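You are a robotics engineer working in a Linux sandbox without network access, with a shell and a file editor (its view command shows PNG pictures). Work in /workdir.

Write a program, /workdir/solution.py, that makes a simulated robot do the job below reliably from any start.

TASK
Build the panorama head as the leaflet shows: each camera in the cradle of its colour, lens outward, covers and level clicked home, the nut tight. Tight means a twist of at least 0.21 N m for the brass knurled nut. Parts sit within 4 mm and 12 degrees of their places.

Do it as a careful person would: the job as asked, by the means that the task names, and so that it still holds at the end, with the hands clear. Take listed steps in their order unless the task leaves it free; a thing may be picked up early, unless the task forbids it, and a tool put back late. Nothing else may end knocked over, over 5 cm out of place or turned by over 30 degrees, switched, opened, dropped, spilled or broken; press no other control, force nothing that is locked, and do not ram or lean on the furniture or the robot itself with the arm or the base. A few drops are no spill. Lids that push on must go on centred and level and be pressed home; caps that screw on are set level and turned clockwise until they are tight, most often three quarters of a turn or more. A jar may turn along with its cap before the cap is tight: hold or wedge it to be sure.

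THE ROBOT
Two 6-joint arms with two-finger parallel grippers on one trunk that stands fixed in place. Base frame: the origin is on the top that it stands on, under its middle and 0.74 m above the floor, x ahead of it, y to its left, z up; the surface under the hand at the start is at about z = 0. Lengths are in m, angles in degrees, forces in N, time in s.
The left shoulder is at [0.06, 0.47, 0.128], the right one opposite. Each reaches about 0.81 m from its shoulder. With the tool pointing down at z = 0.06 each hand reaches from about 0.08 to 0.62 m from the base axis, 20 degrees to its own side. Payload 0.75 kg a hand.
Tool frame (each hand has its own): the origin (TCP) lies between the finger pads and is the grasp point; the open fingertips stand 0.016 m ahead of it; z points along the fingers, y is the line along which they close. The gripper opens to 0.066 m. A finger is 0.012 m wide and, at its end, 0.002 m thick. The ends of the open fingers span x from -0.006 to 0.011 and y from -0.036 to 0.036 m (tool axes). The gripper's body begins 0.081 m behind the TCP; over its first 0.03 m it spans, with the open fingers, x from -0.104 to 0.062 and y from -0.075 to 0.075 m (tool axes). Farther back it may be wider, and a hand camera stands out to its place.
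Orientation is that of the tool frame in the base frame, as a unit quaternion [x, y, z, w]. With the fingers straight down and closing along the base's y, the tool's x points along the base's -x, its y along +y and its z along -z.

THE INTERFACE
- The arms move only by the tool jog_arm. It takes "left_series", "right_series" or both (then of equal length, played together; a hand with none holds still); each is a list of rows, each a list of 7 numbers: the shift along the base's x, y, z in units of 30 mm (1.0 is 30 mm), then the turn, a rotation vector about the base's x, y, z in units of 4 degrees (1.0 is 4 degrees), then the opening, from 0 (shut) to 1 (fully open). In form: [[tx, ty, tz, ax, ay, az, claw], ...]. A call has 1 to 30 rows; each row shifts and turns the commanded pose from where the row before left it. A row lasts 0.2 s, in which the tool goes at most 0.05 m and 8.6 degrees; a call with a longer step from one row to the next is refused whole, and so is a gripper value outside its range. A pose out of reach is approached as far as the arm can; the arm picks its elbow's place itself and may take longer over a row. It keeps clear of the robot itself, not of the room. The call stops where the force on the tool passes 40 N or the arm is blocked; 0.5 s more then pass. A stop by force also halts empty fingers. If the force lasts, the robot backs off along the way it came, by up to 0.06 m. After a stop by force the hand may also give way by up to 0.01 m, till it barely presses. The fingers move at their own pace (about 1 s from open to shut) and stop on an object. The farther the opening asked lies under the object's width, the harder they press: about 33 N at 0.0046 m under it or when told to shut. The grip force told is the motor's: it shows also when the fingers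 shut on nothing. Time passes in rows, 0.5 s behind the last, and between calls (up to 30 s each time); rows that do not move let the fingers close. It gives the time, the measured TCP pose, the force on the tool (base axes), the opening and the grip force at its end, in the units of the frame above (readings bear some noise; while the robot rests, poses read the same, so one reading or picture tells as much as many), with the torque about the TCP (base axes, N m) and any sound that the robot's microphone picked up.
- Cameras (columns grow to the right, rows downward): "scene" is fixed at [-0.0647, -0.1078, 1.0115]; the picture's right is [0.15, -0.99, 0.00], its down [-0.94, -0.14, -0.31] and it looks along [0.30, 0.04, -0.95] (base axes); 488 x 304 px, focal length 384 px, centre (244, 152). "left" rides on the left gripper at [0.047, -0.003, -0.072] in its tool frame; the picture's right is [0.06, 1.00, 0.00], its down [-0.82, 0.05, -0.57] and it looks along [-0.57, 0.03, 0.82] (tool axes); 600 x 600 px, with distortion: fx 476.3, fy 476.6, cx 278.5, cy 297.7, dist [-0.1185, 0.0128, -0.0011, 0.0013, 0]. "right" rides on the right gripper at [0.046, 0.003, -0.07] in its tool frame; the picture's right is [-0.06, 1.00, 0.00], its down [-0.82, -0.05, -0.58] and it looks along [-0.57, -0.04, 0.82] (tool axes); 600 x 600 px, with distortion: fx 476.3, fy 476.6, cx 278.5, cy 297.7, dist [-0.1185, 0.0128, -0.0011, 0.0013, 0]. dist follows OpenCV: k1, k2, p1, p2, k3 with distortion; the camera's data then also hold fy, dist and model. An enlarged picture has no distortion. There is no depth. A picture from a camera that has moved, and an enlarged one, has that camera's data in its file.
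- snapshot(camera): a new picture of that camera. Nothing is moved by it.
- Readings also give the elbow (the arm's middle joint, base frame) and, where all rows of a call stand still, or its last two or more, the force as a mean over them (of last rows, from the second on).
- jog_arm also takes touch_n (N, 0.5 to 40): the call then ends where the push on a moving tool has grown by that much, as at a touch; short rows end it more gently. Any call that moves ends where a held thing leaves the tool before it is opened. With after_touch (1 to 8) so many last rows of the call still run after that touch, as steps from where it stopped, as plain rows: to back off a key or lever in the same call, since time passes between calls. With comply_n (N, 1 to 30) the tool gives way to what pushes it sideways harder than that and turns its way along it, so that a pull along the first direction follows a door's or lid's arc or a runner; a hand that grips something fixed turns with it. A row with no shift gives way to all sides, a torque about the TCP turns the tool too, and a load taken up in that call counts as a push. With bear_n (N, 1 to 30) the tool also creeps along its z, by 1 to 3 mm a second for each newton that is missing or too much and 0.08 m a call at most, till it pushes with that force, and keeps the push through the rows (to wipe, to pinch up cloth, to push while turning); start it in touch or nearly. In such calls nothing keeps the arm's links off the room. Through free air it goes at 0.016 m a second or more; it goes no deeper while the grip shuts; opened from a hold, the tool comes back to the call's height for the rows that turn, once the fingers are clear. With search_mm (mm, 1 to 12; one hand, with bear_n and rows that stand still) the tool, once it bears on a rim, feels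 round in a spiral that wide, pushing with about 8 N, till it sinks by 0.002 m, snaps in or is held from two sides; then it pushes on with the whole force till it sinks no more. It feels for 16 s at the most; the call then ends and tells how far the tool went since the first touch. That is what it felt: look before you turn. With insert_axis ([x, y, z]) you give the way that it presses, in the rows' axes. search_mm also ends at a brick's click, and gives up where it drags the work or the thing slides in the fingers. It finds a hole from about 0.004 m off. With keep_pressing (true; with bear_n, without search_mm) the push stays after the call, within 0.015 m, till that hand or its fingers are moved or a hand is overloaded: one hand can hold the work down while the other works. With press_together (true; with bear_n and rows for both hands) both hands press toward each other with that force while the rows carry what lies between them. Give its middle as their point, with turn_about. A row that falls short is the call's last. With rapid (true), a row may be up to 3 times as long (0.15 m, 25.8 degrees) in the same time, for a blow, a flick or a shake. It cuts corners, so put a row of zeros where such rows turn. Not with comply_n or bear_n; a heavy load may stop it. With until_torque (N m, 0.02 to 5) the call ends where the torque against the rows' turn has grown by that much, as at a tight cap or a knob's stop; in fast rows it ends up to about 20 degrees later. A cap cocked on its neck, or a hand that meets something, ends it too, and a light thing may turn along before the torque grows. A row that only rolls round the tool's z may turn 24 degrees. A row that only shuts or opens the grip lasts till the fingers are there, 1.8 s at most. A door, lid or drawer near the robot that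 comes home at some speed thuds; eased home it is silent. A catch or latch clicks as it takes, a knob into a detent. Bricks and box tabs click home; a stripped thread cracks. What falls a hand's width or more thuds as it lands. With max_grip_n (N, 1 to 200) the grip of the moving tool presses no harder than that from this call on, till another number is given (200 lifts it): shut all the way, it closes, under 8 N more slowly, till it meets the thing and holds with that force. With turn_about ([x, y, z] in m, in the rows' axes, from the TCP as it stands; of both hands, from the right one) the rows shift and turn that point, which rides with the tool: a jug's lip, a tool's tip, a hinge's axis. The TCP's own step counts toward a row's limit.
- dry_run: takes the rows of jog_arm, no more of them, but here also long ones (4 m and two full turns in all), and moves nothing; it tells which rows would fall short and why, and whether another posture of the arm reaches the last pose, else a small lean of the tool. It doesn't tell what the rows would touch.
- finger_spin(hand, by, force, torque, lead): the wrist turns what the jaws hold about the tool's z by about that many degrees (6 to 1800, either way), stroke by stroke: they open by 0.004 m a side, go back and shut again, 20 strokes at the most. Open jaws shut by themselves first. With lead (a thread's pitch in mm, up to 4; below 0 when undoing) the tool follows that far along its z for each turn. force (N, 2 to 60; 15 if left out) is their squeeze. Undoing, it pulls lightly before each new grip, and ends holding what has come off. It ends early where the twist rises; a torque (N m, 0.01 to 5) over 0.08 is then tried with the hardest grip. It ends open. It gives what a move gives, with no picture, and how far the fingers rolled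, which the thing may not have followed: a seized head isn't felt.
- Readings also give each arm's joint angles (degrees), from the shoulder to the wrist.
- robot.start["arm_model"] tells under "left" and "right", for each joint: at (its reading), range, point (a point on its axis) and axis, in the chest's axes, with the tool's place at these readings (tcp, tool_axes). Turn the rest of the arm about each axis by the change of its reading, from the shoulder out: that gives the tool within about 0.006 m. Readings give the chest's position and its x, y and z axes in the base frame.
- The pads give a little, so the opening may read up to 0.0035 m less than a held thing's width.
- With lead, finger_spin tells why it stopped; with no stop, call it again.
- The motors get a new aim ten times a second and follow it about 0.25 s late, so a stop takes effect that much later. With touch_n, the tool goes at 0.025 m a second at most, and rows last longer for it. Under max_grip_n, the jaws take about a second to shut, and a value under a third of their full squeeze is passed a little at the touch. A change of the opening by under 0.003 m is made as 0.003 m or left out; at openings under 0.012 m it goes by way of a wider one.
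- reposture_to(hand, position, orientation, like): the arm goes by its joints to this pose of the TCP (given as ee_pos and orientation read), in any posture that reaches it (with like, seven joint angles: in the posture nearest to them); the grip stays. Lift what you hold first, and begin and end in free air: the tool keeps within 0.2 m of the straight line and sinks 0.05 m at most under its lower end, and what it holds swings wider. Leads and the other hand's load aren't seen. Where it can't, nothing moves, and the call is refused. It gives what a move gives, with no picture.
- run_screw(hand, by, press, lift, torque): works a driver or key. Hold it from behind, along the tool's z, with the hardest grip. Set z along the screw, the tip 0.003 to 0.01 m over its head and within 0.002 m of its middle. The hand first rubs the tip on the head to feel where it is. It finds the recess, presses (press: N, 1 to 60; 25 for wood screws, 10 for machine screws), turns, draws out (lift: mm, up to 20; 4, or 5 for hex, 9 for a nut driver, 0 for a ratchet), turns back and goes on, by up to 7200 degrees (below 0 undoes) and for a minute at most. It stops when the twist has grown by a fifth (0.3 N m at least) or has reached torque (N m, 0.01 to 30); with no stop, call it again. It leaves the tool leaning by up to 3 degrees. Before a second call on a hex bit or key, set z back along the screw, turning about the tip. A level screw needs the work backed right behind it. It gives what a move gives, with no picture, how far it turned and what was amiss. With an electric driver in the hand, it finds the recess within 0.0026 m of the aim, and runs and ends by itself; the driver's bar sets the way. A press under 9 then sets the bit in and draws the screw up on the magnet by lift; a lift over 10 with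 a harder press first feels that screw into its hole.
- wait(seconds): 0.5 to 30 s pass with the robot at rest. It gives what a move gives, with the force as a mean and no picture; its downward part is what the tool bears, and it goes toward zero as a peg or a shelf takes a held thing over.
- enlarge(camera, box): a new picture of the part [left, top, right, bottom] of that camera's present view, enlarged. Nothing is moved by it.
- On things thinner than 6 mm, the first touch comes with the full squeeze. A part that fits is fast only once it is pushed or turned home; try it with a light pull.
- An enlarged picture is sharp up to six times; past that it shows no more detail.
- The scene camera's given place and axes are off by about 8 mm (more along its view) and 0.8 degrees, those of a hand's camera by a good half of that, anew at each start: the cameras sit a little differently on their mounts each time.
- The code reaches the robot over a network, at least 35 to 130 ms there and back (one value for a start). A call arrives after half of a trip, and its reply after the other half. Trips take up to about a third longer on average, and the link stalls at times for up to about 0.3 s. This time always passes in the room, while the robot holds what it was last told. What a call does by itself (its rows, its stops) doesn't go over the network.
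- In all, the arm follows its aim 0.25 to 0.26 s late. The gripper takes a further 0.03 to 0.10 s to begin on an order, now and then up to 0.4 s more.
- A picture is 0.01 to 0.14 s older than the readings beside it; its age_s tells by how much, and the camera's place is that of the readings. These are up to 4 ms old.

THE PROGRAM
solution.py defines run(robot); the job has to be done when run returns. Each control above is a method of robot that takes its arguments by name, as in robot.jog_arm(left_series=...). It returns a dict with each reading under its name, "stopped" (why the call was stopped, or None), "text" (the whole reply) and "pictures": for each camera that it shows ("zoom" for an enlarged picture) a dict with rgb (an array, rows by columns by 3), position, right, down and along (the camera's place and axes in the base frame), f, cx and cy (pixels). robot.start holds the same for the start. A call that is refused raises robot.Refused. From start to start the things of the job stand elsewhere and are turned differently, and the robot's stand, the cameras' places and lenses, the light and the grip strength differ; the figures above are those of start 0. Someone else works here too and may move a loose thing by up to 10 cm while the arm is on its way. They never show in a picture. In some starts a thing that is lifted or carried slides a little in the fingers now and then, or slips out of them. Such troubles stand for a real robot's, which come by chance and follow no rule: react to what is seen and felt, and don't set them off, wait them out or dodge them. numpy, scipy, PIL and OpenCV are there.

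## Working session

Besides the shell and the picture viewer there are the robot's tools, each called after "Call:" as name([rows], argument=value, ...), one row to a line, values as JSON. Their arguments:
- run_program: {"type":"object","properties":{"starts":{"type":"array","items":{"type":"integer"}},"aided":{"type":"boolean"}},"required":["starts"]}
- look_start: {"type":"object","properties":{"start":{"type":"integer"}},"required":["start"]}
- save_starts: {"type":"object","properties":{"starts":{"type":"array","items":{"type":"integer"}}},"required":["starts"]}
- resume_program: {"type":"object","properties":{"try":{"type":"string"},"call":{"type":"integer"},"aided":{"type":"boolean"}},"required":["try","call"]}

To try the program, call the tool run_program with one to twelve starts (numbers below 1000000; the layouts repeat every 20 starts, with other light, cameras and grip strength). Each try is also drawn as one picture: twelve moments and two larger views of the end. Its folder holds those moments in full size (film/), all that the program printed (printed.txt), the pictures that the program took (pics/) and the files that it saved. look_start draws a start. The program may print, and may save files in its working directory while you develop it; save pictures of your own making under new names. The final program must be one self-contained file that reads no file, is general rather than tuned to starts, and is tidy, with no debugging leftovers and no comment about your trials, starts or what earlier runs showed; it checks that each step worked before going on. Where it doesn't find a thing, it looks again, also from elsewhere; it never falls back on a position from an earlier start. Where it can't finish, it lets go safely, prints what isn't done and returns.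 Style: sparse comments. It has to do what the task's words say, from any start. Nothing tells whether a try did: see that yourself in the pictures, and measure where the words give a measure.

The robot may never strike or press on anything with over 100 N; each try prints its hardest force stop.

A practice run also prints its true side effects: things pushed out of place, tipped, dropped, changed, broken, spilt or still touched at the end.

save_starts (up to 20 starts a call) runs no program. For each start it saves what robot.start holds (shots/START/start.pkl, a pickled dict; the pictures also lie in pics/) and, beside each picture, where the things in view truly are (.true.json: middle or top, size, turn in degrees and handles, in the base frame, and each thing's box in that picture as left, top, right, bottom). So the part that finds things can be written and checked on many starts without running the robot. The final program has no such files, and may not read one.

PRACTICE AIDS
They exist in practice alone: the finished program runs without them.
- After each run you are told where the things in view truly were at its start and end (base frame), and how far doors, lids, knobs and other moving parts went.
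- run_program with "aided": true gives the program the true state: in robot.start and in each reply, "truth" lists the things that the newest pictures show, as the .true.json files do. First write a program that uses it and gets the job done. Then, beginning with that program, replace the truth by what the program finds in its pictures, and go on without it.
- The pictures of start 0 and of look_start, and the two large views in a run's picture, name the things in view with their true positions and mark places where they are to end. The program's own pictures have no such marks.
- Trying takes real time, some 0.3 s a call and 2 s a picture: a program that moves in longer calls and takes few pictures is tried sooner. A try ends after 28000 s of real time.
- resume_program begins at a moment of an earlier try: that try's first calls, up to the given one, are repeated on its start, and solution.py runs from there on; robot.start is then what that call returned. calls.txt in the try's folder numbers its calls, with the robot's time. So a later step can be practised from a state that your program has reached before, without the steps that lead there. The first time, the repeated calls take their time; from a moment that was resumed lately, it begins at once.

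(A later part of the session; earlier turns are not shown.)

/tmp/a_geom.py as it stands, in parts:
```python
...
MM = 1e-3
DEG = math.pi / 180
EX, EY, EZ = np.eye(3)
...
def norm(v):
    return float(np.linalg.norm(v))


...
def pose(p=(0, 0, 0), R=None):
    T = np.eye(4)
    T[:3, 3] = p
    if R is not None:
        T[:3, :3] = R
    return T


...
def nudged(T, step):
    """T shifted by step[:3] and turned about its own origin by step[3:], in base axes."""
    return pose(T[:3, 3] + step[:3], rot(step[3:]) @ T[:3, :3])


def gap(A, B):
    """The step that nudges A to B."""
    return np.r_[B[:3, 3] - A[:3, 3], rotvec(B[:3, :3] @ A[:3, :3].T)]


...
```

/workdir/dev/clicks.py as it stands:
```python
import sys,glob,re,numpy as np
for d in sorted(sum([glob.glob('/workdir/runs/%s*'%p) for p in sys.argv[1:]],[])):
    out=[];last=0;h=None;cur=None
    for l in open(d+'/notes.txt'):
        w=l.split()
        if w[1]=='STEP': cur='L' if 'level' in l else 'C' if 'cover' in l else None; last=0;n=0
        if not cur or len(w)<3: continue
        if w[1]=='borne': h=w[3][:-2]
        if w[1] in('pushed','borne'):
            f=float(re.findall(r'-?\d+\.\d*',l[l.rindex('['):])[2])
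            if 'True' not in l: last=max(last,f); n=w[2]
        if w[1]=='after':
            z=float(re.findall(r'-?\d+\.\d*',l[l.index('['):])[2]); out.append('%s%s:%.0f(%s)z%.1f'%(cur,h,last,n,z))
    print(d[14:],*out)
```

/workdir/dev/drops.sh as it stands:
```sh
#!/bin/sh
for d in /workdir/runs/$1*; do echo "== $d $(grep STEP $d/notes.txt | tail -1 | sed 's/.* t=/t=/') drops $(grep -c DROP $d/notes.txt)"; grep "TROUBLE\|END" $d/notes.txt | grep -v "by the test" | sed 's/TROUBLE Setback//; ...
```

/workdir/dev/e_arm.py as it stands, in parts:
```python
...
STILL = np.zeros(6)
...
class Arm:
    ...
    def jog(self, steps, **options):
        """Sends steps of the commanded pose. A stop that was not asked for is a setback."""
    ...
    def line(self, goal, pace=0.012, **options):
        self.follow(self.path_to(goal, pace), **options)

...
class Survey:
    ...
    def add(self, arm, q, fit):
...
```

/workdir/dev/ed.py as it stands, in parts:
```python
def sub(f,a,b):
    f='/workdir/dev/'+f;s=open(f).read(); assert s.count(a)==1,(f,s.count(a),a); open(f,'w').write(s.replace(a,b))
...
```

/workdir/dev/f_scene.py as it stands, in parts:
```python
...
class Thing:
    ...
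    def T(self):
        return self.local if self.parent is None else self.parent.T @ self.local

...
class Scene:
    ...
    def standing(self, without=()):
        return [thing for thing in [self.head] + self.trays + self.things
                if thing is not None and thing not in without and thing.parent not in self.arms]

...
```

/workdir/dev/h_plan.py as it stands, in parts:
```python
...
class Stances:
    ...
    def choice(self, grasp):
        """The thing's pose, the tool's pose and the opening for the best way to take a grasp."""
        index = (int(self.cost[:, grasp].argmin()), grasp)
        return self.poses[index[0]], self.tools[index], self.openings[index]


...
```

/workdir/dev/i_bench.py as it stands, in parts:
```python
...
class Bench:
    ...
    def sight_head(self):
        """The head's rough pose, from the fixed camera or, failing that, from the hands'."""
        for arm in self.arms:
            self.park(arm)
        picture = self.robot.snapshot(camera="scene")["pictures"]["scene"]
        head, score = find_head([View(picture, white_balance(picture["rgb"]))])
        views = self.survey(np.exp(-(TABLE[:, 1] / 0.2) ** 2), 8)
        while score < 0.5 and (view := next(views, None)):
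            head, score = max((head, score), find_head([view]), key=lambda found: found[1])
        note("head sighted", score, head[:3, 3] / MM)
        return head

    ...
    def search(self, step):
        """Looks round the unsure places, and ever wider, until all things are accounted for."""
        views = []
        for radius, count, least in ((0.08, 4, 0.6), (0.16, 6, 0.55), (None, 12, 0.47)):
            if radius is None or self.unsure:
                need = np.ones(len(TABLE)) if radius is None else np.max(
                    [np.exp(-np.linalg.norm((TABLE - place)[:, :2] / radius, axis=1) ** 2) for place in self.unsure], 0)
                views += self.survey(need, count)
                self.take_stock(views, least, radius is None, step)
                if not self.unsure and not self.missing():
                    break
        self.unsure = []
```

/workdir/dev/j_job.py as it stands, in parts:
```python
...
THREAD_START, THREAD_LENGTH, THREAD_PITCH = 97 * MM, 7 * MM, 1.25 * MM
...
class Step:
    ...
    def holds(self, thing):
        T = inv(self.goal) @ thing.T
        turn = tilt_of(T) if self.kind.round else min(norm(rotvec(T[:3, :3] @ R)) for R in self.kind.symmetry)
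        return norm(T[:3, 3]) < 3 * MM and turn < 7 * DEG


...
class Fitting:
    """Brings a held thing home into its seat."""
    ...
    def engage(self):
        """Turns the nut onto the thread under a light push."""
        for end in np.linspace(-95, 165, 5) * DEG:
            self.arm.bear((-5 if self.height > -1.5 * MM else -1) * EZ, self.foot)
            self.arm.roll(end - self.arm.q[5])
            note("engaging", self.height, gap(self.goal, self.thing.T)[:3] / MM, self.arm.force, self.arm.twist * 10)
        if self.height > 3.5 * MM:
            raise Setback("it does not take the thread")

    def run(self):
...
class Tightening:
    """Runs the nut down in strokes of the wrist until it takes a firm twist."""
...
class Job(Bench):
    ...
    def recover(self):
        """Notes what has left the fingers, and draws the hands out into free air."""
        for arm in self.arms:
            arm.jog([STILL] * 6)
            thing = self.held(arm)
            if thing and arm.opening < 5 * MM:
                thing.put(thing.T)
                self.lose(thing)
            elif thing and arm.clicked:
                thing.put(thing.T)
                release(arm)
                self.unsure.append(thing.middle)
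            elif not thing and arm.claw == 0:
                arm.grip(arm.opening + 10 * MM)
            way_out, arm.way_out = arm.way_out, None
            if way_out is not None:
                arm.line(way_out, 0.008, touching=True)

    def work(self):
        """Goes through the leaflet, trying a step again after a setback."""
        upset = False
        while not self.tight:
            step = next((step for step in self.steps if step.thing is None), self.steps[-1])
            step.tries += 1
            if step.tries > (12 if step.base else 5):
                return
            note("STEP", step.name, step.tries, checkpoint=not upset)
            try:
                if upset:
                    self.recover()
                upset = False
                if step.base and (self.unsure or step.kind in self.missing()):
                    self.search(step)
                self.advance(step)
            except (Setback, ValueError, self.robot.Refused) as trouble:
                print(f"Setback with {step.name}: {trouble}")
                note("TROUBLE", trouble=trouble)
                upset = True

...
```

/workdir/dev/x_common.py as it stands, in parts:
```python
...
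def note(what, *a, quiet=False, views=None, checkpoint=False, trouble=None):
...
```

Call:
run_program(starts=[32,35,36,37], aided=true)

```text
start 32: the program ran to its end; ended at 2170 s after 1008 calls; force stops 0; side effects: none; picture: runs/032_start32/film.png
truly, at the start (base frame, m): round steel head middle [0.327, -0.046, 0.052], turned -159.0 degrees; red mini camera middle [0.311, 0.237, 0.026], turned 93.0 degrees; yellow power cell middle [0.333, 0.172, 0.021], turned -165.0 degrees; green mini camera middle [0.393, 0.221, 0.026], turned 134.0 degrees; yellow power cell middle [0.335, 0.141, 0.021], turned -172.0 degrees; blue mini camera middle [0.449, 0.258, 0.026], turned -83.0 degrees; yellow power cell middle [0.269, 0.151, 0.021], turned -170.0 degrees; silver spacer tube middle [0.368, -0.231, 0.033], turned 70.0 degrees; orange three-armed clamp middle [0.455, -0.287, 0.013], turned -91.0 degrees; black cell cover middle [0.297, -0.219, 0.011], turned -91.0 degrees; black cell cover middle [0.21, -0.296, 0.007], turned -140.0 degrees; black cell cover middle [0.29, -0.284, 0.011], turned 108.0 degrees; brass knurled nut middle [0.407, -0.377, 0.012], turned -65.0 degrees; white bubble level middle [0.359, -0.286, 0.015], turned -91.0 degrees; green clamp parts tray middle [0.389, -0.286, 0.005], turned -91.0 degrees; green camera tray middle [0.373, 0.207, 0.007], turned -83.0 degrees
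truly, at the end (base frame, m): round steel head middle [0.327, -0.046, 0.052], turned -159.0 degrees; red mini camera middle [0.307, 0.004, 0.036], turned -159.0 degrees; yellow power cell middle [0.308, 0.002, 0.05], turned 22.0 degrees; green mini camera middle [0.293, -0.088, 0.036], turned -39.0 degrees; yellow power cell middle [0.296, -0.086, 0.05], turned 141.0 degrees; blue mini camera middle [0.382, -0.055, 0.036], turned 81.0 degrees; yellow power cell middle [0.379, -0.054, 0.05], turned -99.0 degrees; silver spacer tube middle [0.328, -0.046, 0.043], turned 76.0 degrees; orange three-armed clamp middle [0.32, -0.055, 0.081], turned -39.0 degrees; black cell cover middle [0.308, 0.002, 0.065], turned 21.0 degrees; black cell cover middle [0.379, -0.055, 0.065], turned -99.0 degrees; black cell cover middle [0.295, -0.086, 0.065], turned 141.0 degrees; brass knurled nut middle [0.327, -0.046, 0.098], turned -136.0 degrees; white bubble level middle [0.262, -0.035, 0.025], turned -50.0 degrees; towel middle [0.351, 0.465, 0.026], its own corners [[0.446, 0.421, 0.003], [0.413, 0.515, 0.001], [0.267, 0.473, 0.002], [0.308, 0.409, 0.001]], 30% lying open; teal t-shirt middle [0.358, -0.606, 0.032], its own corners (two of the hem, then the upper outer ends) [[0.343, -0.52, 0.002], [0.361, -0.598, 0.001], [0.259, -0.654, 0.001], [0.432, -0.549, 0.001]], the middle of its top edge [0.33, -0.696, 0.002], 21% lying open
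The panorama head is built.

start 35: the program ran to its end; ended at 2425 s after 1216 calls; force stops 0; side effects: none; picture: runs/032_start35/film.png
truly, at the start (base frame, m): round steel head middle [0.318, 0.05, 0.052], turned -90.0 degrees; red mini camera middle [0.219, 0.302, 0.026], turned 136.0 degrees; yellow power cell middle [0.287, 0.265, 0.021], turned 60.0 degrees; green mini camera middle [0.319, 0.327, 0.026], turned -90.0 degrees; yellow power cell middle [0.437, 0.167, 0.017], turned 148.0 degrees; blue mini camera middle [0.42, 0.292, 0.026], turned 174.0 degrees; yellow power cell middle [0.378, 0.201, 0.021], turned 106.0 degrees; silver spacer tube middle [0.313, -0.122, 0.033], turned -94.0 degrees; orange three-armed clamp middle [0.404, -0.194, 0.013], turned -94.0 degrees; black cell cover middle [0.251, -0.118, 0.011], turned -94.0 degrees; black cell cover middle [0.13, -0.19, 0.007], turned -17.0 degrees; black cell cover middle [0.152, -0.252, 0.007], turned -4.0 degrees; brass knurled nut middle [0.304, -0.254, 0.012], turned -94.0 degrees; white bubble level middle [0.319, -0.172, 0.015], turned -69.0 degrees; green camera tray middle [0.318, 0.285, 0.007], turned -90.0 degrees; green clamp parts tray middle [0.338, -0.19, 0.005], turned -94.0 degrees
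truly, at the end (base frame, m): round steel head middle [0.318, 0.05, 0.052], turned -90.0 degrees; red mini camera middle [0.262, 0.049, 0.036], turned -90.0 degrees; yellow power cell middle [0.266, 0.05, 0.05], turned -90.0 degrees; green mini camera middle [0.346, 0.003, 0.036], turned 30.0 degrees; yellow power cell middle [0.344, 0.005, 0.05], turned -150.0 degrees; blue mini camera middle [0.345, 0.097, 0.036], turned 150.0 degrees; yellow power cell middle [0.343, 0.094, 0.05], turned -30.0 degrees; silver spacer tube middle [0.318, 0.051, 0.043], turned 89.0 degrees; orange three-armed clamp middle [0.306, 0.05, 0.081], turned -91.0 degrees; black cell cover middle [0.344, 0.094, 0.065], turned 151.0 degrees; black cell cover middle [0.265, 0.049, 0.065], turned -90.0 degrees; black cell cover middle [0.344, 0.006, 0.065], turned 30.0 degrees; brass knurled nut middle [0.318, 0.05, 0.098], turned -16.0 degrees; white bubble level middle [0.285, -0.007, 0.025], turned -165.0 degrees; teal t-shirt middle [0.307, -0.506, 0.032], its own corners (two of the hem, then the upper outer ends) [[0.293, -0.421, 0.002], [0.311, -0.498, 0.001], [0.209, -0.554, 0.001], [0.381, -0.449, 0.001]], the middle of its top edge [0.279, -0.596, 0.002], 21% lying open; towel middle [0.301, 0.565, 0.029], its own corners [[0.396, 0.522, 0.005], [0.363, 0.614, 0.001], [0.217, 0.573, 0.001], [0.258, 0.509, 0.001]], 29% lying open
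The panorama head is built.

start 36: the program ran to its end; ended at 2145 s after 1042 calls; force stops 0; side effects: none; picture: runs/032_start36/film.png
truly, at the start (base frame, m): round steel head middle [0.281, -0.039, 0.052], turned 178.0 degrees; red mini camera middle [0.239, 0.246, 0.026], turned -98.0 degrees; yellow power cell middle [0.252, 0.149, 0.021], turned 101.0 degrees; green mini camera middle [0.323, 0.252, 0.026], turned 44.0 degrees; yellow power cell middle [0.31, 0.182, 0.021], turned 9.0 degrees; blue mini camera middle [0.392, 0.188, 0.026], turned 91.0 degrees; yellow power cell middle [0.351, 0.142, 0.021], turned 172.0 degrees; silver spacer tube middle [0.288, -0.219, 0.033], turned -90.0 degrees; orange three-armed clamp middle [0.384, -0.285, 0.013], turned -90.0 degrees; black cell cover middle [0.239, -0.223, 0.011], turned 120.0 degrees; black cell cover middle [0.133, -0.252, 0.007], turned 79.0 degrees; black cell cover middle [0.161, -0.337, 0.007], turned -85.0 degrees; brass knurled nut middle [0.28, -0.311, 0.012], turned -91.0 degrees; white bubble level middle [0.356, -0.37, 0.015], turned 173.0 degrees; green clamp parts tray middle [0.318, -0.285, 0.005], turned -90.0 degrees; green camera tray middle [0.311, 0.193, 0.007], turned -98.0 degrees
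truly, at the end (base frame, m): round steel head middle [0.281, -0.039, 0.052], turned 178.0 degrees; red mini camera middle [0.283, 0.016, 0.036], turned 179.0 degrees; green mini camera middle [0.232, -0.066, 0.036], turned -62.0 degrees; yellow power cell middle [0.235, -0.064, 0.05], turned -61.0 degrees; blue mini camera middle [0.328, -0.069, 0.036], turned 58.0 degrees; yellow power cell middle [0.283, 0.013, 0.05], turned 0.0 degrees; silver spacer tube middle [0.28, -0.039, 0.043], turned -104.0 degrees; orange three-armed clamp middle [0.27, -0.045, 0.081], turned -63.0 degrees; black cell cover middle [0.283, 0.013, 0.065], turned 180.0 degrees; black cell cover middle [0.326, -0.067, 0.065], turned 58.0 degrees; black cell cover middle [0.235, -0.065, 0.065], turned -62.0 degrees; brass knurled nut middle [0.281, -0.039, 0.098], turned 144.0 degrees; white bubble level middle [0.225, -0.005, 0.025], turned 110.0 degrees; towel middle [0.301, 0.465, 0.029], its own corners [[0.396, 0.422, 0.005], [0.363, 0.514, 0.001], [0.217, 0.473, 0.001], [0.258, 0.409, 0.001]], 29% lying open; green clamp parts tray middle [0.318, -0.285, 0.005], turned -90.0 degrees; teal t-shirt middle [0.307, -0.606, 0.032], its own corners (two of the hem, then the upper outer ends) [[0.293, -0.521, 0.002], [0.311, -0.598, 0.001], [0.209, -0.654, 0.001], [0.381, -0.549, 0.001]], the middle of its top edge [0.279, -0.696, 0.002], 21% lying open
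The panorama head is built.

start 37: the program ran to its end; ended at 2359 s after 1178 calls; force stops 0; side effects: none; picture: runs/032_start37/film.png
truly, at the start (base frame, m): round steel head middle [0.344, -0.009, 0.052], turned 173.0 degrees; red mini camera middle [0.287, 0.263, 0.026], turned -102.0 degrees; yellow power cell middle [0.258, 0.187, 0.021], turned 114.0 degrees; green mini camera middle [0.382, 0.297, 0.026], turned 114.0 degrees; yellow power cell middle [0.372, 0.177, 0.023], turned -90.0 degrees; blue mini camera middle [0.446, 0.26, 0.026], turned -70.0 degrees; yellow power cell middle [0.421, 0.352, 0.017], turned -5.0 degrees; silver spacer tube middle [0.333, -0.309, 0.033], turned 106.0 degrees; orange three-armed clamp middle [0.434, -0.235, 0.013], turned -90.0 degrees; black cell cover middle [0.313, -0.189, 0.011], turned 105.0 degrees; black cell cover middle [0.149, -0.21, 0.007], turned 64.0 degrees; black cell cover middle [0.15, -0.322, 0.007], turned 57.0 degrees; brass knurled nut middle [0.449, -0.352, 0.01], turned -135.0 degrees; white bubble level middle [0.484, -0.151, 0.015], turned -16.0 degrees; green camera tray middle [0.368, 0.235, 0.007], turned -90.0 degrees; green clamp parts tray middle [0.368, -0.235, 0.005], turned -90.0 degrees
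truly, at the end (base frame, m): round steel head middle [0.344, -0.009, 0.052], turned 173.0 degrees; red mini camera middle [0.35, 0.046, 0.036], turned 173.0 degrees; yellow power cell middle [0.385, -0.04, 0.05], turned 53.0 degrees; green mini camera middle [0.294, -0.031, 0.036], turned -67.0 degrees; yellow power cell middle [0.349, 0.043, 0.05], turned 173.0 degrees; blue mini camera middle [0.387, -0.042, 0.036], turned 53.0 degrees; silver spacer tube middle [0.344, -0.009, 0.043], turned 147.0 degrees; orange three-armed clamp middle [0.345, 0.003, 0.081], turned 173.0 degrees; black cell cover middle [0.35, 0.043, 0.065], turned 171.0 degrees; black cell cover middle [0.385, -0.041, 0.065], turned 53.0 degrees; black cell cover middle [0.296, -0.03, 0.065], turned 113.0 degrees; brass knurled nut middle [0.344, -0.009, 0.098], turned -7.0 degrees; white bubble level middle [0.291, 0.031, 0.025], turned 49.0 degrees; towel middle [0.351, 0.515, 0.029], its own corners [[0.446, 0.472, 0.005], [0.413, 0.564, 0.001], [0.267, 0.523, 0.001], [0.308, 0.459, 0.001]], 29% lying open; teal t-shirt middle [0.357, -0.556, 0.032], its own corners (two of the hem, then the upper outer ends) [[0.343, -0.471, 0.002], [0.361, -0.548, 0.001], [0.259, -0.604, 0.001], [0.431, -0.499, 0.001]], the middle of its top edge [0.329, -0.646, 0.002], 21% lying open; green clamp parts tray middle [0.368, -0.235, 0.005], turned -90.0 degrees
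The panorama head is built.
```

```bash
cd /workdir/dev; sh drops.sh 032 12; for d in ../runs/032*; do grep STEP $d/notes.txt | awk '{n=$(NF-2); if(n>m)m=n} END{printf "max tries %d; ", m}'; grep -c close-ups $d/notes.txt; done; cp ../solution.py /tmp/sol_032.py
```

```text
== /workdir/runs/032_start32 t=2021 cpu=247 drops 9
 838 ('it is no longer where it was')
 902 ('it does not take thread')
 904 ('a pose is out of reach')
1008 END 
== /workdir/runs/032_start35 t=2260 cpu=222 drops 10
 196 ('it is no longer where it was')
 535 ('left arm was stopped: stopped in row 9 (left hand): held thing left tool;
 908 ('it did not click')
1036 ('it is no longer where it was')
1067 ('it cannot be fitted as it is held')
1216 END 
== /workdir/runs/032_start36 t=1966 cpu=200 drops 10
 343 ('left arm was stopped: stopped in row 19 (left hand): held thing left tool
 656 ('fingers met something')
 721 ('it is no longer where it was')
1042 END 
== /workdir/runs/032_start37 t=2195 cpu=193 drops 10
 106 ('it is no longer where it was')
 416 ('left arm was stopped: stopped in row 4 (left hand): held thing left tool;
 888 ('it does not go in')
 957 ('it is no longer where it was')
1178 END 
max tries 6; 3
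max tries 9; 2
max tries 6; 1
max tries 10; 5
```

```bash
cd /workdir/runs; awk '$1>=862 && $1<=925' 032_start32/notes.txt | grep "PLAN\|in hand\|aimed\|entered\|engag\|TROUBLE\|inspect" | cut -c1-112; echo; awk '$1>=872 && $1<=940' 032_start35/notes.txt | grep "PLAN\|aimed\|borne\|pushed\|TROUBLE\|after\|snap" | cut -c1-100
```

```text
 864 aimed 0.85 36.1mm [ 0.5  0.  36.1  0.7 -0.3 -0. ]
 865 entered 28.7mm [-0.5 -0.3 28.7 -0.2  0.1  0.1] [-0.1 -0.8  0.5]
 870 in hand #212 clamp found 0.80/71 [ 0.1  0.3  0.   0.7 -0.4  0.2]
 874 PLAN the nut right 0.18 True False 2.26 30.0mm
 877 inspect #214 nut found 0.87/0 [-1.2  0.6  0.4 -1.4  1.2 -0.1]
 885 in hand #215 nut found 0.76/157 [-0.5 -0.4 -0.1 -0.8 -0.2 -0. ]
 887 in hand #218 nut found 0.86/154 [-0.4 -0.1 -0.2 -0.2  0.9  0. ]
 890 aimed 0.95 12.0mm [  0.6   0.2  12.   -0.2   0.3 122.2]
 891 entered 8.3mm [  1.9   1.5   8.3  -0.3  -0.  122.3] [ 0.9 -0.2  6.9]
 892 entered 6.9mm [  2.2   1.6   6.9  -0.2   0.3 122.2] [ 0.5 -0.2  8.9]
 894 engaging 6.4mm [ 5.1 -0.8  6.4] [-0.9 -6.8  6.8] 0.38
 896 engaging 6.2mm [ 7.6 -4.4  6.2] [-2.2 -7.7  9.2] 0.76
 898 engaging 5.7mm [ 7.9 -6.8  5.7] [-2.7 -5.1  7.3] 0.58
 900 engaging 5.1mm [ 6.2 -8.1  5.1] [-3.7 -4.7  5.9] 0.35
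 902 engaging 4.5mm [ 4.8 -8.6  4.5] [-2.5 -4.3  7.4] 0.49
 902 TROUBLE Setback('it does not take the thread')
 904 TROUBLE Setback('a pose is out of reach')
 907 in hand #221 nut found 0.88/151 [0.1 1.3 4.  3.9 0.  0. ]
 911 in hand #222 nut found 0.86/147 [-0.1  0.  -0.1  0.   0.1  0. ]
 913 in hand #225 nut found 0.87/146 [0.  0.  0.  0.1 0.  0. ]
 914 aimed 0.79 15.4mm [ -0.2   0.2  15.4  -0.6  -4.4 122.4]
 915 entered 8.8mm [  0.8  -0.6   8.8  -0.8  -3.6 122.5] [-1.  -1.9  6.6]
 916 entered -0.0mm [ -0.6   0.4  -0.   -0.4  -2.4 122.5] [-1.1 -2.3  6.8]
 918 engaging -1.5mm [ 0.1 -0.7 -1.5] [-2.3 -5.9  6.1] 0.66
 920 engaging -1.5mm [-0.7 -2.  -1.5] [-3.5 -6.7 -3.3] 0.53
 922 engaging -3.9mm [-2.2 -1.7 -3.9] [ 0.3 -1.4  3.2] 0.51
 924 engaging -4.0mm [-2.7  0.1 -4. ] [2.5 3.  5. ] 0.67

 885 aimed 1.92 14.2mm [-0.7 -0.2 14.2 -2.2 -1.  -0.2]
 889 borne 7 1.0mm [-0.5 -1.   1.   0.1 -0.  -0.1] [ 0.  -0.1  8.2] False
 890 pushed 12 [ 1.1 -0.2 13.2] False 57.9mm
 891 pushed 16 [ 1.8 -2.9 17.1] False 57.7mm
 892 pushed 20 [ 1.  -0.6 17.6] False 56.8mm
 893 pushed 24 [ 2.7 -4.5 19.6] False 56.3mm
 900 pushed 16 [-0.1  0.  16.6] False 73.6mm
 901 pushed 20 [ 2.1 -3.6 23.1] False 73.6mm
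 902 pushed 24 [ 1.6 -4.1 24.6] False 73.5mm
 903 pushed 28 [ 2.9 -6.  27.9] False 73.5mm
 904 pushed 32 [ 2.5 -6.  30.3] False 73.6mm
 908 after #221 cover found 0.93/0 [ 0.1 -0.4  0.7  0.1  0.4  0.6]
 908 TROUBLE Setback('it did not click')
 910 PLAN the red camera's cover left 0.24 True False 0.36 42.0mm
 927 aimed 0.93 18.5mm [ 0.7 -1.  18.5 -1.2  0.6 -0.1]
 931 borne 7 1.3mm [-1.  -0.   1.3  0.  -0.2  0.3] [ 0.8 -1.6 12.3] False
 932 pushed 12 [ 1.8 -3.  16.6] False 58.7mm
 933 pushed 16 [ 2.7 -3.1 18.3] False 58.4mm
 934 pushed 20 [ 1.6 -1.7 18.4] False 58.0mm
 935 pushed 24 [ 1.5 -2.4 18.3] False 55.7mm
```

```bash
cd /workdir/runs; awk '$1>=936 && $1<=952' 032_start35/notes.txt | grep "pushed\|TROUBLE\|after\|snap" | cut -c1-100; python ../dev/clicks.py 032;  awk '$1>=855 && $1<=890' 032_start37/notes.txt | grep "PLAN\|in hand\|aimed\|entered\|borne\|TROUBLE\|inspect\|base" | cut -c1-112
```

```text
 943 pushed 16 [ 1.4 -2.7 19.5] False 72.9mm
 944   ~ heard: snap None
 944 pushed 20 [ 1.5 -3.6 21.8] True 72.3mm
 948 after #230 cover found 0.90/0 [-0.8 -0.7  0.   0.1 -0.2  0.1]
032_start32 L0.3:26(24)z0.2 C1.4:12(12)z0.7 C-0.0:0(0)z0.1 C0.9:7(7)z0.0
032_start35 L-0.4:14(12)z0.1 C0.6:19(16)z-0.0 C0.4:17(12)z-0.0 C1.0:30(32)z0.7 C1.3:20(16)z0.0
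032_start36 L1.1:11(7)z0.1 C-0.1:14(12)z-0.2 C0.9:8(7)z0.4 C1.6:6(7)z0.4
032_start37 L1.2:19(16)z0.4 C-0.7:0(0)z0.3 C0.7:18(12)z0.7 C1.4:17(20)z0.4
 857 inspect #223 cover found 0.80/0 [ 0.6 -1.5 -2.6 -8.6 -4.8 -0.2]
 869 in hand #224 cover found 0.84/175 [-0.1 -2.9  0.6  1.3 -0.7  0.4]
 869 base #226 red camera found 1.00/78 [-0.2  0.  -0.   0.  -0.   0.2]
 871 in hand #227 cover found 0.86/173 [ 0.   0.   0.  -0.2  0.2 -0.5]
 871 base #229 red camera found 0.76/80 [-0.1 -0.1 -0.1 -0.1 -0.  -0.1]
 879 aimed 3.43 16.2mm [-0.   1.1 16.2 -1.  -0.  -0.5]
 880 entered 15.7mm [ 1.4 -0.9 15.7 -1.2 -0.2  0.1] [-2.5  2.4  8.5]
 881 entered 15.1mm [ 1.8 -1.9 15.1 -1.5  0.1  0.1] [-3.1  4.4 14.8]
 884 in hand #230 cover found 0.73/173 [-0.1 -0.1  0.2 -0.2  0.6  0.1]
 884 borne 7 14.6mm [ 3.  -1.3 14.6 -1.1  0.3  1.2] [ 1.8 -2.1 13.1] False
 888 in hand #231 cover found 0.83/173 [-0.  -0.1  0.2 -0.3  0.2  0. ]
 888 borne 8 14.7mm [ 2.7 -1.2 14.7 -1.2 -0.1  1.4] [ 3.7 -3.6 14. ] False
 888 TROUBLE Setback('it does not go in')
```

```bash
cd /workdir/dev; python - <<'E'
from ed import *
sub('j_job.py','''            note("engaging", self.height, gap(self.goal, self.thing.T)[:3] / MM, self.arm.force, self.arm.twist * 10)
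''','''            note("engaging", self.height, gap(self.goal, self.thing.T)[:3] / MM, self.arm.force, self.arm.twist * 10)
            if self.height > 3.5 * MM and norm(gap(self.goal, self.thing.T)[:2]) > 4 * MM:
                break
''')
sub('j_job.py','''        return norm(T[:3, 3]) < 3 * MM and turn < 7 * DEG''','''        run_down = np.clip(T[2, 3], -THREAD_LENGTH * self.screws, 0)
        return norm(T[:3, 3] - run_down * EZ) < 3 * MM and turn < 7 * DEG''')
sub('j_job.py','''        for arm in self.arms:
            arm.jog([STILL] * 6)
''','''        if any("force" in (arm.stopped or "") for arm in self.arms):
            self.unsure += [thing.middle for thing in self.scene.standing()]
        for arm in self.arms:
            arm.jog([STILL] * 6)
''')
sub('j_job.py','arm.line(way_out, 0.008, touching=True)','arm.line(pose(way_out[:3, 3], arm.T[:3, :3]), 0.008, touching=True)')
sub('j_job.py','(12 if step.base else 5)','(20 if step.base else 5)')
sub('i_bench.py','''        for radius, count, least in ((0.08, 4, 0.6), (0.16, 6, 0.55), (None, 12, 0.47)):''',
'''        for radius, count, least in ((0.08, min(3 + len(self.unsure), 12), 0.6), (0.16, 6, 0.55), (None, 12, 0.47)):''')
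E
cat > y_move.py <<'E'
drop_hook = hook
DROP_SHARE = 0.3
def hook(job):
    drop_hook(job)
    rng = np.random.default_rng(int(abs(job.arms[1].lens['rgb'].astype(float).sum())) % 100000)
    enter, approach, done = Fitting.enter, Tightening.approach, set()
    def shake(name, share):
        if name not in done and rng.random() < share:
            head = job.scene.head; a = rng.uniform(0, 6.3); d = rng.choice([0.008, 0.02, 0.05, 0.08]); turn = rng.uniform(-1, 1) * d * 400
            head.local = nudged(head.local, np.r_[-abs(d * math.cos(a)), d * math.sin(a), 0, 0, 0, turn * DEG]); note('MOVE', name, d, turn)
        done.add(name)
    def my_enter(self): shake(self.step.name, 0.4); enter(self)
    def my_approach(self): shake('tighten', 0.8); approach(self)
    Fitting.enter, Tightening.approach = my_enter, my_approach
E
sh build.sh x_common.py y_drop.py y_move.py
```

```text
2654 ../solution.py
```

Call:
run_program(starts=[38,21,39,29], aided=true)

```text
start 38: the program ran to its end; ended at 1517 s after 788 calls; force stops 0; side effects: none; picture: runs/033_start38/film.png
truly, at the start (base frame, m): round steel head middle [0.368, 0.0, 0.052], turned -90.0 degrees; red mini camera middle [0.27, 0.293, 0.026], turned -118.0 degrees; yellow power cell middle [0.305, 0.217, 0.021], turned -10.0 degrees; green mini camera middle [0.45, 0.287, 0.026], turned -82.0 degrees; yellow power cell middle [0.421, 0.202, 0.021], turned 20.0 degrees; blue mini camera middle [0.537, 0.132, 0.022], turned 88.0 degrees; yellow power cell middle [0.251, 0.174, 0.021], turned -137.0 degrees; silver spacer tube middle [0.338, -0.169, 0.033], turned -90.0 degrees; orange three-armed clamp middle [0.434, -0.235, 0.013], turned -90.0 degrees; black cell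 cover middle [0.324, -0.244, 0.011], turned 35.0 degrees; black cell cover middle [0.263, -0.308, 0.011], turned -173.0 degrees; black cell cover middle [0.21, -0.246, 0.007], turned -116.0 degrees; brass knurled nut middle [0.448, -0.118, 0.01], turned 71.0 degrees; white bubble level middle [0.408, -0.321, 0.015], turned 147.0 degrees; green camera tray middle [0.368, 0.235, 0.007], turned -90.0 degrees; green clamp parts tray middle [0.368, -0.235, 0.005], turned -90.0 degrees
truly, at the end (base frame, m): round steel head middle [0.33, -0.003, 0.052], turned -84.0 degrees; red mini camera middle [0.276, -0.008, 0.036], turned -84.0 degrees; yellow power cell middle [0.28, -0.007, 0.05], turned 96.0 degrees; green mini camera middle [0.362, -0.047, 0.036], turned 36.0 degrees; yellow power cell middle [0.36, -0.044, 0.05], turned 36.0 degrees; blue mini camera middle [0.351, 0.048, 0.036], turned 156.0 degrees; yellow power cell middle [0.35, 0.044, 0.05], turned 156.0 degrees; silver spacer tube middle [0.33, -0.003, 0.043], turned -64.0 degrees; orange three-armed clamp middle [0.318, -0.004, 0.081], turned -84.0 degrees; black cell cover middle [0.36, -0.045, 0.065], turned 36.0 degrees; black cell cover middle [0.279, -0.008, 0.065], turned -84.0 degrees; black cell cover middle [0.35, 0.045, 0.065], turned -24.0 degrees; brass knurled nut middle [0.33, -0.003, 0.098], turned -173.0 degrees; white bubble level middle [0.303, -0.063, 0.025], turned 152.0 degrees; towel middle [0.351, 0.515, 0.029], its own corners [[0.446, 0.472, 0.005], [0.413, 0.565, 0.001], [0.267, 0.523, 0.001], [0.308, 0.459, 0.001]], 29% lying open; teal t-shirt middle [0.358, -0.556, 0.032], its own corners (two of the hem, then the upper outer ends) [[0.343, -0.47, 0.002], [0.361, -0.548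, 0.001], [0.259, -0.604, 0.001], [0.431, -0.499, 0.001]], the middle of its top edge [0.33, -0.646, 0.002], 21% lying open
The panorama head is built.

start 21: the program ran to its end; ended at 2157 s after 1060 calls; force stops 0; side effects: none; picture: runs/033_start21/film.png
truly, at the start (base frame, m): round steel head middle [0.318, 0.0, 0.052], turned -90.0 degrees; red mini camera middle [0.204, 0.217, 0.026], turned -69.0 degrees; yellow power cell middle [0.31, 0.248, 0.021], turned 118.0 degrees; green mini camera middle [0.463, 0.282, 0.022], turned -82.0 degrees; yellow power cell middle [0.226, 0.144, 0.015], turned -57.0 degrees; blue mini camera middle [0.36, 0.28, 0.026], turned 69.0 degrees; yellow power cell middle [0.275, 0.233, 0.021], turned 99.0 degrees; silver spacer tube middle [0.298, -0.164, 0.033], turned -63.0 degrees; orange three-armed clamp middle [0.384, -0.235, 0.013], turned -90.0 degrees; black cell cover middle [0.273, -0.225, 0.011], turned -156.0 degrees; black cell cover middle [0.011, -0.24, 0.007], turned 71.0 degrees; black cell cover middle [0.111, -0.236, 0.007], turned -125.0 degrees; brass knurled nut middle [0.301, -0.306, 0.012], turned -69.0 degrees; white bubble level middle [0.238, -0.118, 0.011], turned -133.0 degrees; green camera tray middle [0.317, 0.235, 0.007], turned -78.0 degrees; green clamp parts tray middle [0.318, -0.235, 0.005], turned -90.0 degrees
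truly, at the end (base frame, m): round steel head middle [0.317, 0.001, 0.052], turned -91.0 degrees; red mini camera middle [0.261, 0.002, 0.036], turned -91.0 degrees; yellow power cell middle [0.344, 0.045, 0.05], turned 150.0 degrees; green mini camera middle [0.345, -0.048, 0.036], turned 29.0 degrees; blue mini camera middle [0.346, 0.048, 0.036], turned 150.0 degrees; yellow power cell middle [0.264, 0.001, 0.05], turned 89.0 degrees; silver spacer tube middle [0.318, 0.001, 0.043], turned -42.0 degrees; orange three-armed clamp middle [0.323, -0.01, 0.081], turned 29.0 degrees; black cell cover middle [0.343, -0.045, 0.065], turned -151.0 degrees; black cell cover middle [0.344, 0.046, 0.065], turned -31.0 degrees; black cell cover middle [0.264, 0.002, 0.065], turned -91.0 degrees; brass knurled nut middle [0.317, 0.001, 0.098], turned 33.0 degrees; white bubble level middle [0.283, -0.056, 0.025], turned -110.0 degrees; towel middle [0.301, 0.515, 0.029], its own corners [[0.396, 0.472, 0.005], [0.363, 0.564, 0.001], [0.217, 0.523, 0.001], [0.258, 0.459, 0.001]], 29% lying open; teal t-shirt middle [0.307, -0.556, 0.032], its own corners (two of the hem, then the upper outer ends) [[0.293, -0.471, 0.002], [0.311, -0.548, 0.001], [0.209, -0.604, 0.001], [0.381, -0.499, 0.001]], the middle of its top edge [0.279, -0.646, 0.002], 21% lying open; green camera tray middle [0.317, 0.235, 0.007], turned -78.0 degrees
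The panorama head is built.

start 39: the program ran to its end; ended at 1766 s after 876 calls; force stops 0; side effects: none; picture: runs/033_start39/film.png
truly, at the start (base frame, m): round steel head middle [0.368, 0.05, 0.052], turned -90.0 degrees; red mini camera middle [0.269, 0.311, 0.026], turned -75.0 degrees; yellow power cell middle [0.229, 0.293, 0.021], turned 120.0 degrees; green mini camera middle [0.338, 0.325, 0.026], turned 67.0 degrees; yellow power cell middle [0.41, 0.368, 0.021], turned 17.0 degrees; yellow power cell middle [0.256, 0.222, 0.021], turned 67.0 degrees; silver spacer tube middle [0.517, -0.153, 0.029], turned -164.0 degrees; orange three-armed clamp middle [0.434, -0.185, 0.013], turned -90.0 degrees; black cell cover middle [0.517, -0.213, 0.007], turned -96.0 degrees; black cell cover middle [0.252, -0.139, 0.011], turned -76.0 degrees; black cell cover middle [0.212, -0.298, 0.007], turned 3.0 degrees; brass knurled nut middle [0.352, -0.302, 0.01], turned 40.0 degrees; white bubble level middle [0.414, -0.272, 0.015], turned 94.0 degrees; green camera tray middle [0.356, 0.29, 0.007], turned -75.0 degrees; green clamp parts tray middle [0.368, -0.185, 0.005], turned -90.0 degrees; panorama head leaflet middle [0.648, 0.053, 0.133], turned -89.0 degrees
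truly, at the end (base frame, m): round steel head middle [0.367, 0.05, 0.052], turned -91.0 degrees; red mini camera middle [0.312, 0.052, 0.036], turned -91.0 degrees; green mini camera middle [0.393, 0.001, 0.036], turned 29.0 degrees; yellow power cell middle [0.392, 0.095, 0.05], turned -31.0 degrees; blue mini camera middle [0.395, 0.098, 0.036], turned 149.0 degrees; yellow power cell middle [0.315, 0.052, 0.05], turned 89.0 degrees; silver spacer tube middle [0.367, 0.05, 0.043], turned -121.0 degrees; orange three-armed clamp middle [0.354, 0.05, 0.081], turned -91.0 degrees; black cell cover middle [0.315, 0.052, 0.065], turned -92.0 degrees; black cell cover middle [0.392, 0.004, 0.065], turned -152.0 degrees; black cell cover middle [0.393, 0.095, 0.065], turned -31.0 degrees; brass knurled nut middle [0.367, 0.05, 0.098], turned 154.0 degrees; white bubble level middle [0.333, -0.006, 0.025], turned 136.0 degrees; teal t-shirt middle [0.358, -0.506, 0.032], its own corners (two of the hem, then the upper outer ends) [[0.343, -0.42, 0.002], [0.361, -0.498, 0.001], [0.259, -0.554, 0.001], [0.431, -0.449, 0.001]], the middle of its top edge [0.33, -0.596, 0.002], 21% lying open; towel middle [0.351, 0.565, 0.029], its own corners [[0.446, 0.522, 0.005], [0.412, 0.615, 0.001], [0.267, 0.573, 0.001], [0.308, 0.509, 0.001]], 29% lying open; green camera tray middle [0.356, 0.29, 0.007], turned -75.0 degrees
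The panorama head is built.

start 29: the program ran to its end; ended at 3082 s after 1353 calls; force stops 0; side effects: none; picture: runs/033_start29/film.png
truly, at the start (base frame, m): round steel head middle [0.368, 0.0, 0.052], turned -90.0 degrees; red mini camera middle [0.265, 0.27, 0.026], turned -66.0 degrees; yellow power cell middle [0.37, 0.226, 0.021], turned -150.0 degrees; green mini camera middle [0.388, 0.301, 0.026], turned -103.0 degrees; yellow power cell middle [0.31, 0.116, 0.017], turned 174.0 degrees; blue mini camera middle [0.457, 0.316, 0.026], turned 172.0 degrees; yellow power cell middle [0.512, 0.249, 0.017], turned 75.0 degrees; silver spacer tube middle [0.302, -0.265, 0.033], turned 0.0 degrees; orange three-armed clamp middle [0.36, -0.164, 0.013], turned 86.0 degrees; black cell cover middle [0.4, -0.285, 0.011], turned -14.0 degrees; black cell cover middle [0.192, -0.316, 0.007], turned 57.0 degrees; black cell cover middle [0.214, -0.225, 0.007], turned -16.0 degrees; brass knurled nut middle [0.223, -0.166, 0.008], turned -23.0 degrees; white bubble level middle [0.347, -0.282, 0.015], turned 72.0 degrees; green camera tray middle [0.361, 0.243, 0.007], turned -89.0 degrees; green clamp parts tray middle [0.368, -0.235, 0.005], turned 0.0 degrees
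truly, at the end (base frame, m): round steel head middle [0.347, -0.004, 0.052], turned -85.0 degrees; red mini camera middle [0.291, -0.009, 0.036], turned -85.0 degrees; yellow power cell middle [0.375, -0.046, 0.05], turned -144.0 degrees; green mini camera middle [0.378, -0.049, 0.036], turned 36.0 degrees; yellow power cell middle [0.37, 0.043, 0.05], turned 156.0 degrees; blue mini camera middle [0.37, 0.045, 0.036], turned 155.0 degrees; yellow power cell middle [0.294, -0.009, 0.05], turned 95.0 degrees; silver spacer tube middle [0.347, -0.003, 0.043], turned 30.0 degrees; orange three-armed clamp middle [0.37, -0.041, 0.08], turned 45.0 degrees; black cell cover middle [0.294, -0.008, 0.065], turned 96.0 degrees; black cell cover middle [0.369, 0.043, 0.065], turned 156.0 degrees; black cell cover middle [0.376, -0.047, 0.065], turned 36.0 degrees; brass knurled nut middle [0.223, -0.166, 0.008], turned -23.0 degrees; towel middle [0.351, 0.515, 0.029], its own corners [[0.446, 0.472, 0.005], [0.413, 0.564, 0.001], [0.267, 0.523, 0.001], [0.308, 0.459, 0.001]], 29% lying open; teal t-shirt middle [0.357, -0.556, 0.032], its own corners (two of the hem, then the upper outer ends) [[0.343, -0.471, 0.002], [0.361, -0.548, 0.001], [0.259, -0.604, 0.001], [0.431, -0.499, 0.001]], the middle of its top edge [0.329, -0.646, 0.002], 21% lying open; green camera tray middle [0.361, 0.243, 0.007], turned -89.0 degrees
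Not done: the clamp, the nut, tightening the nut
```

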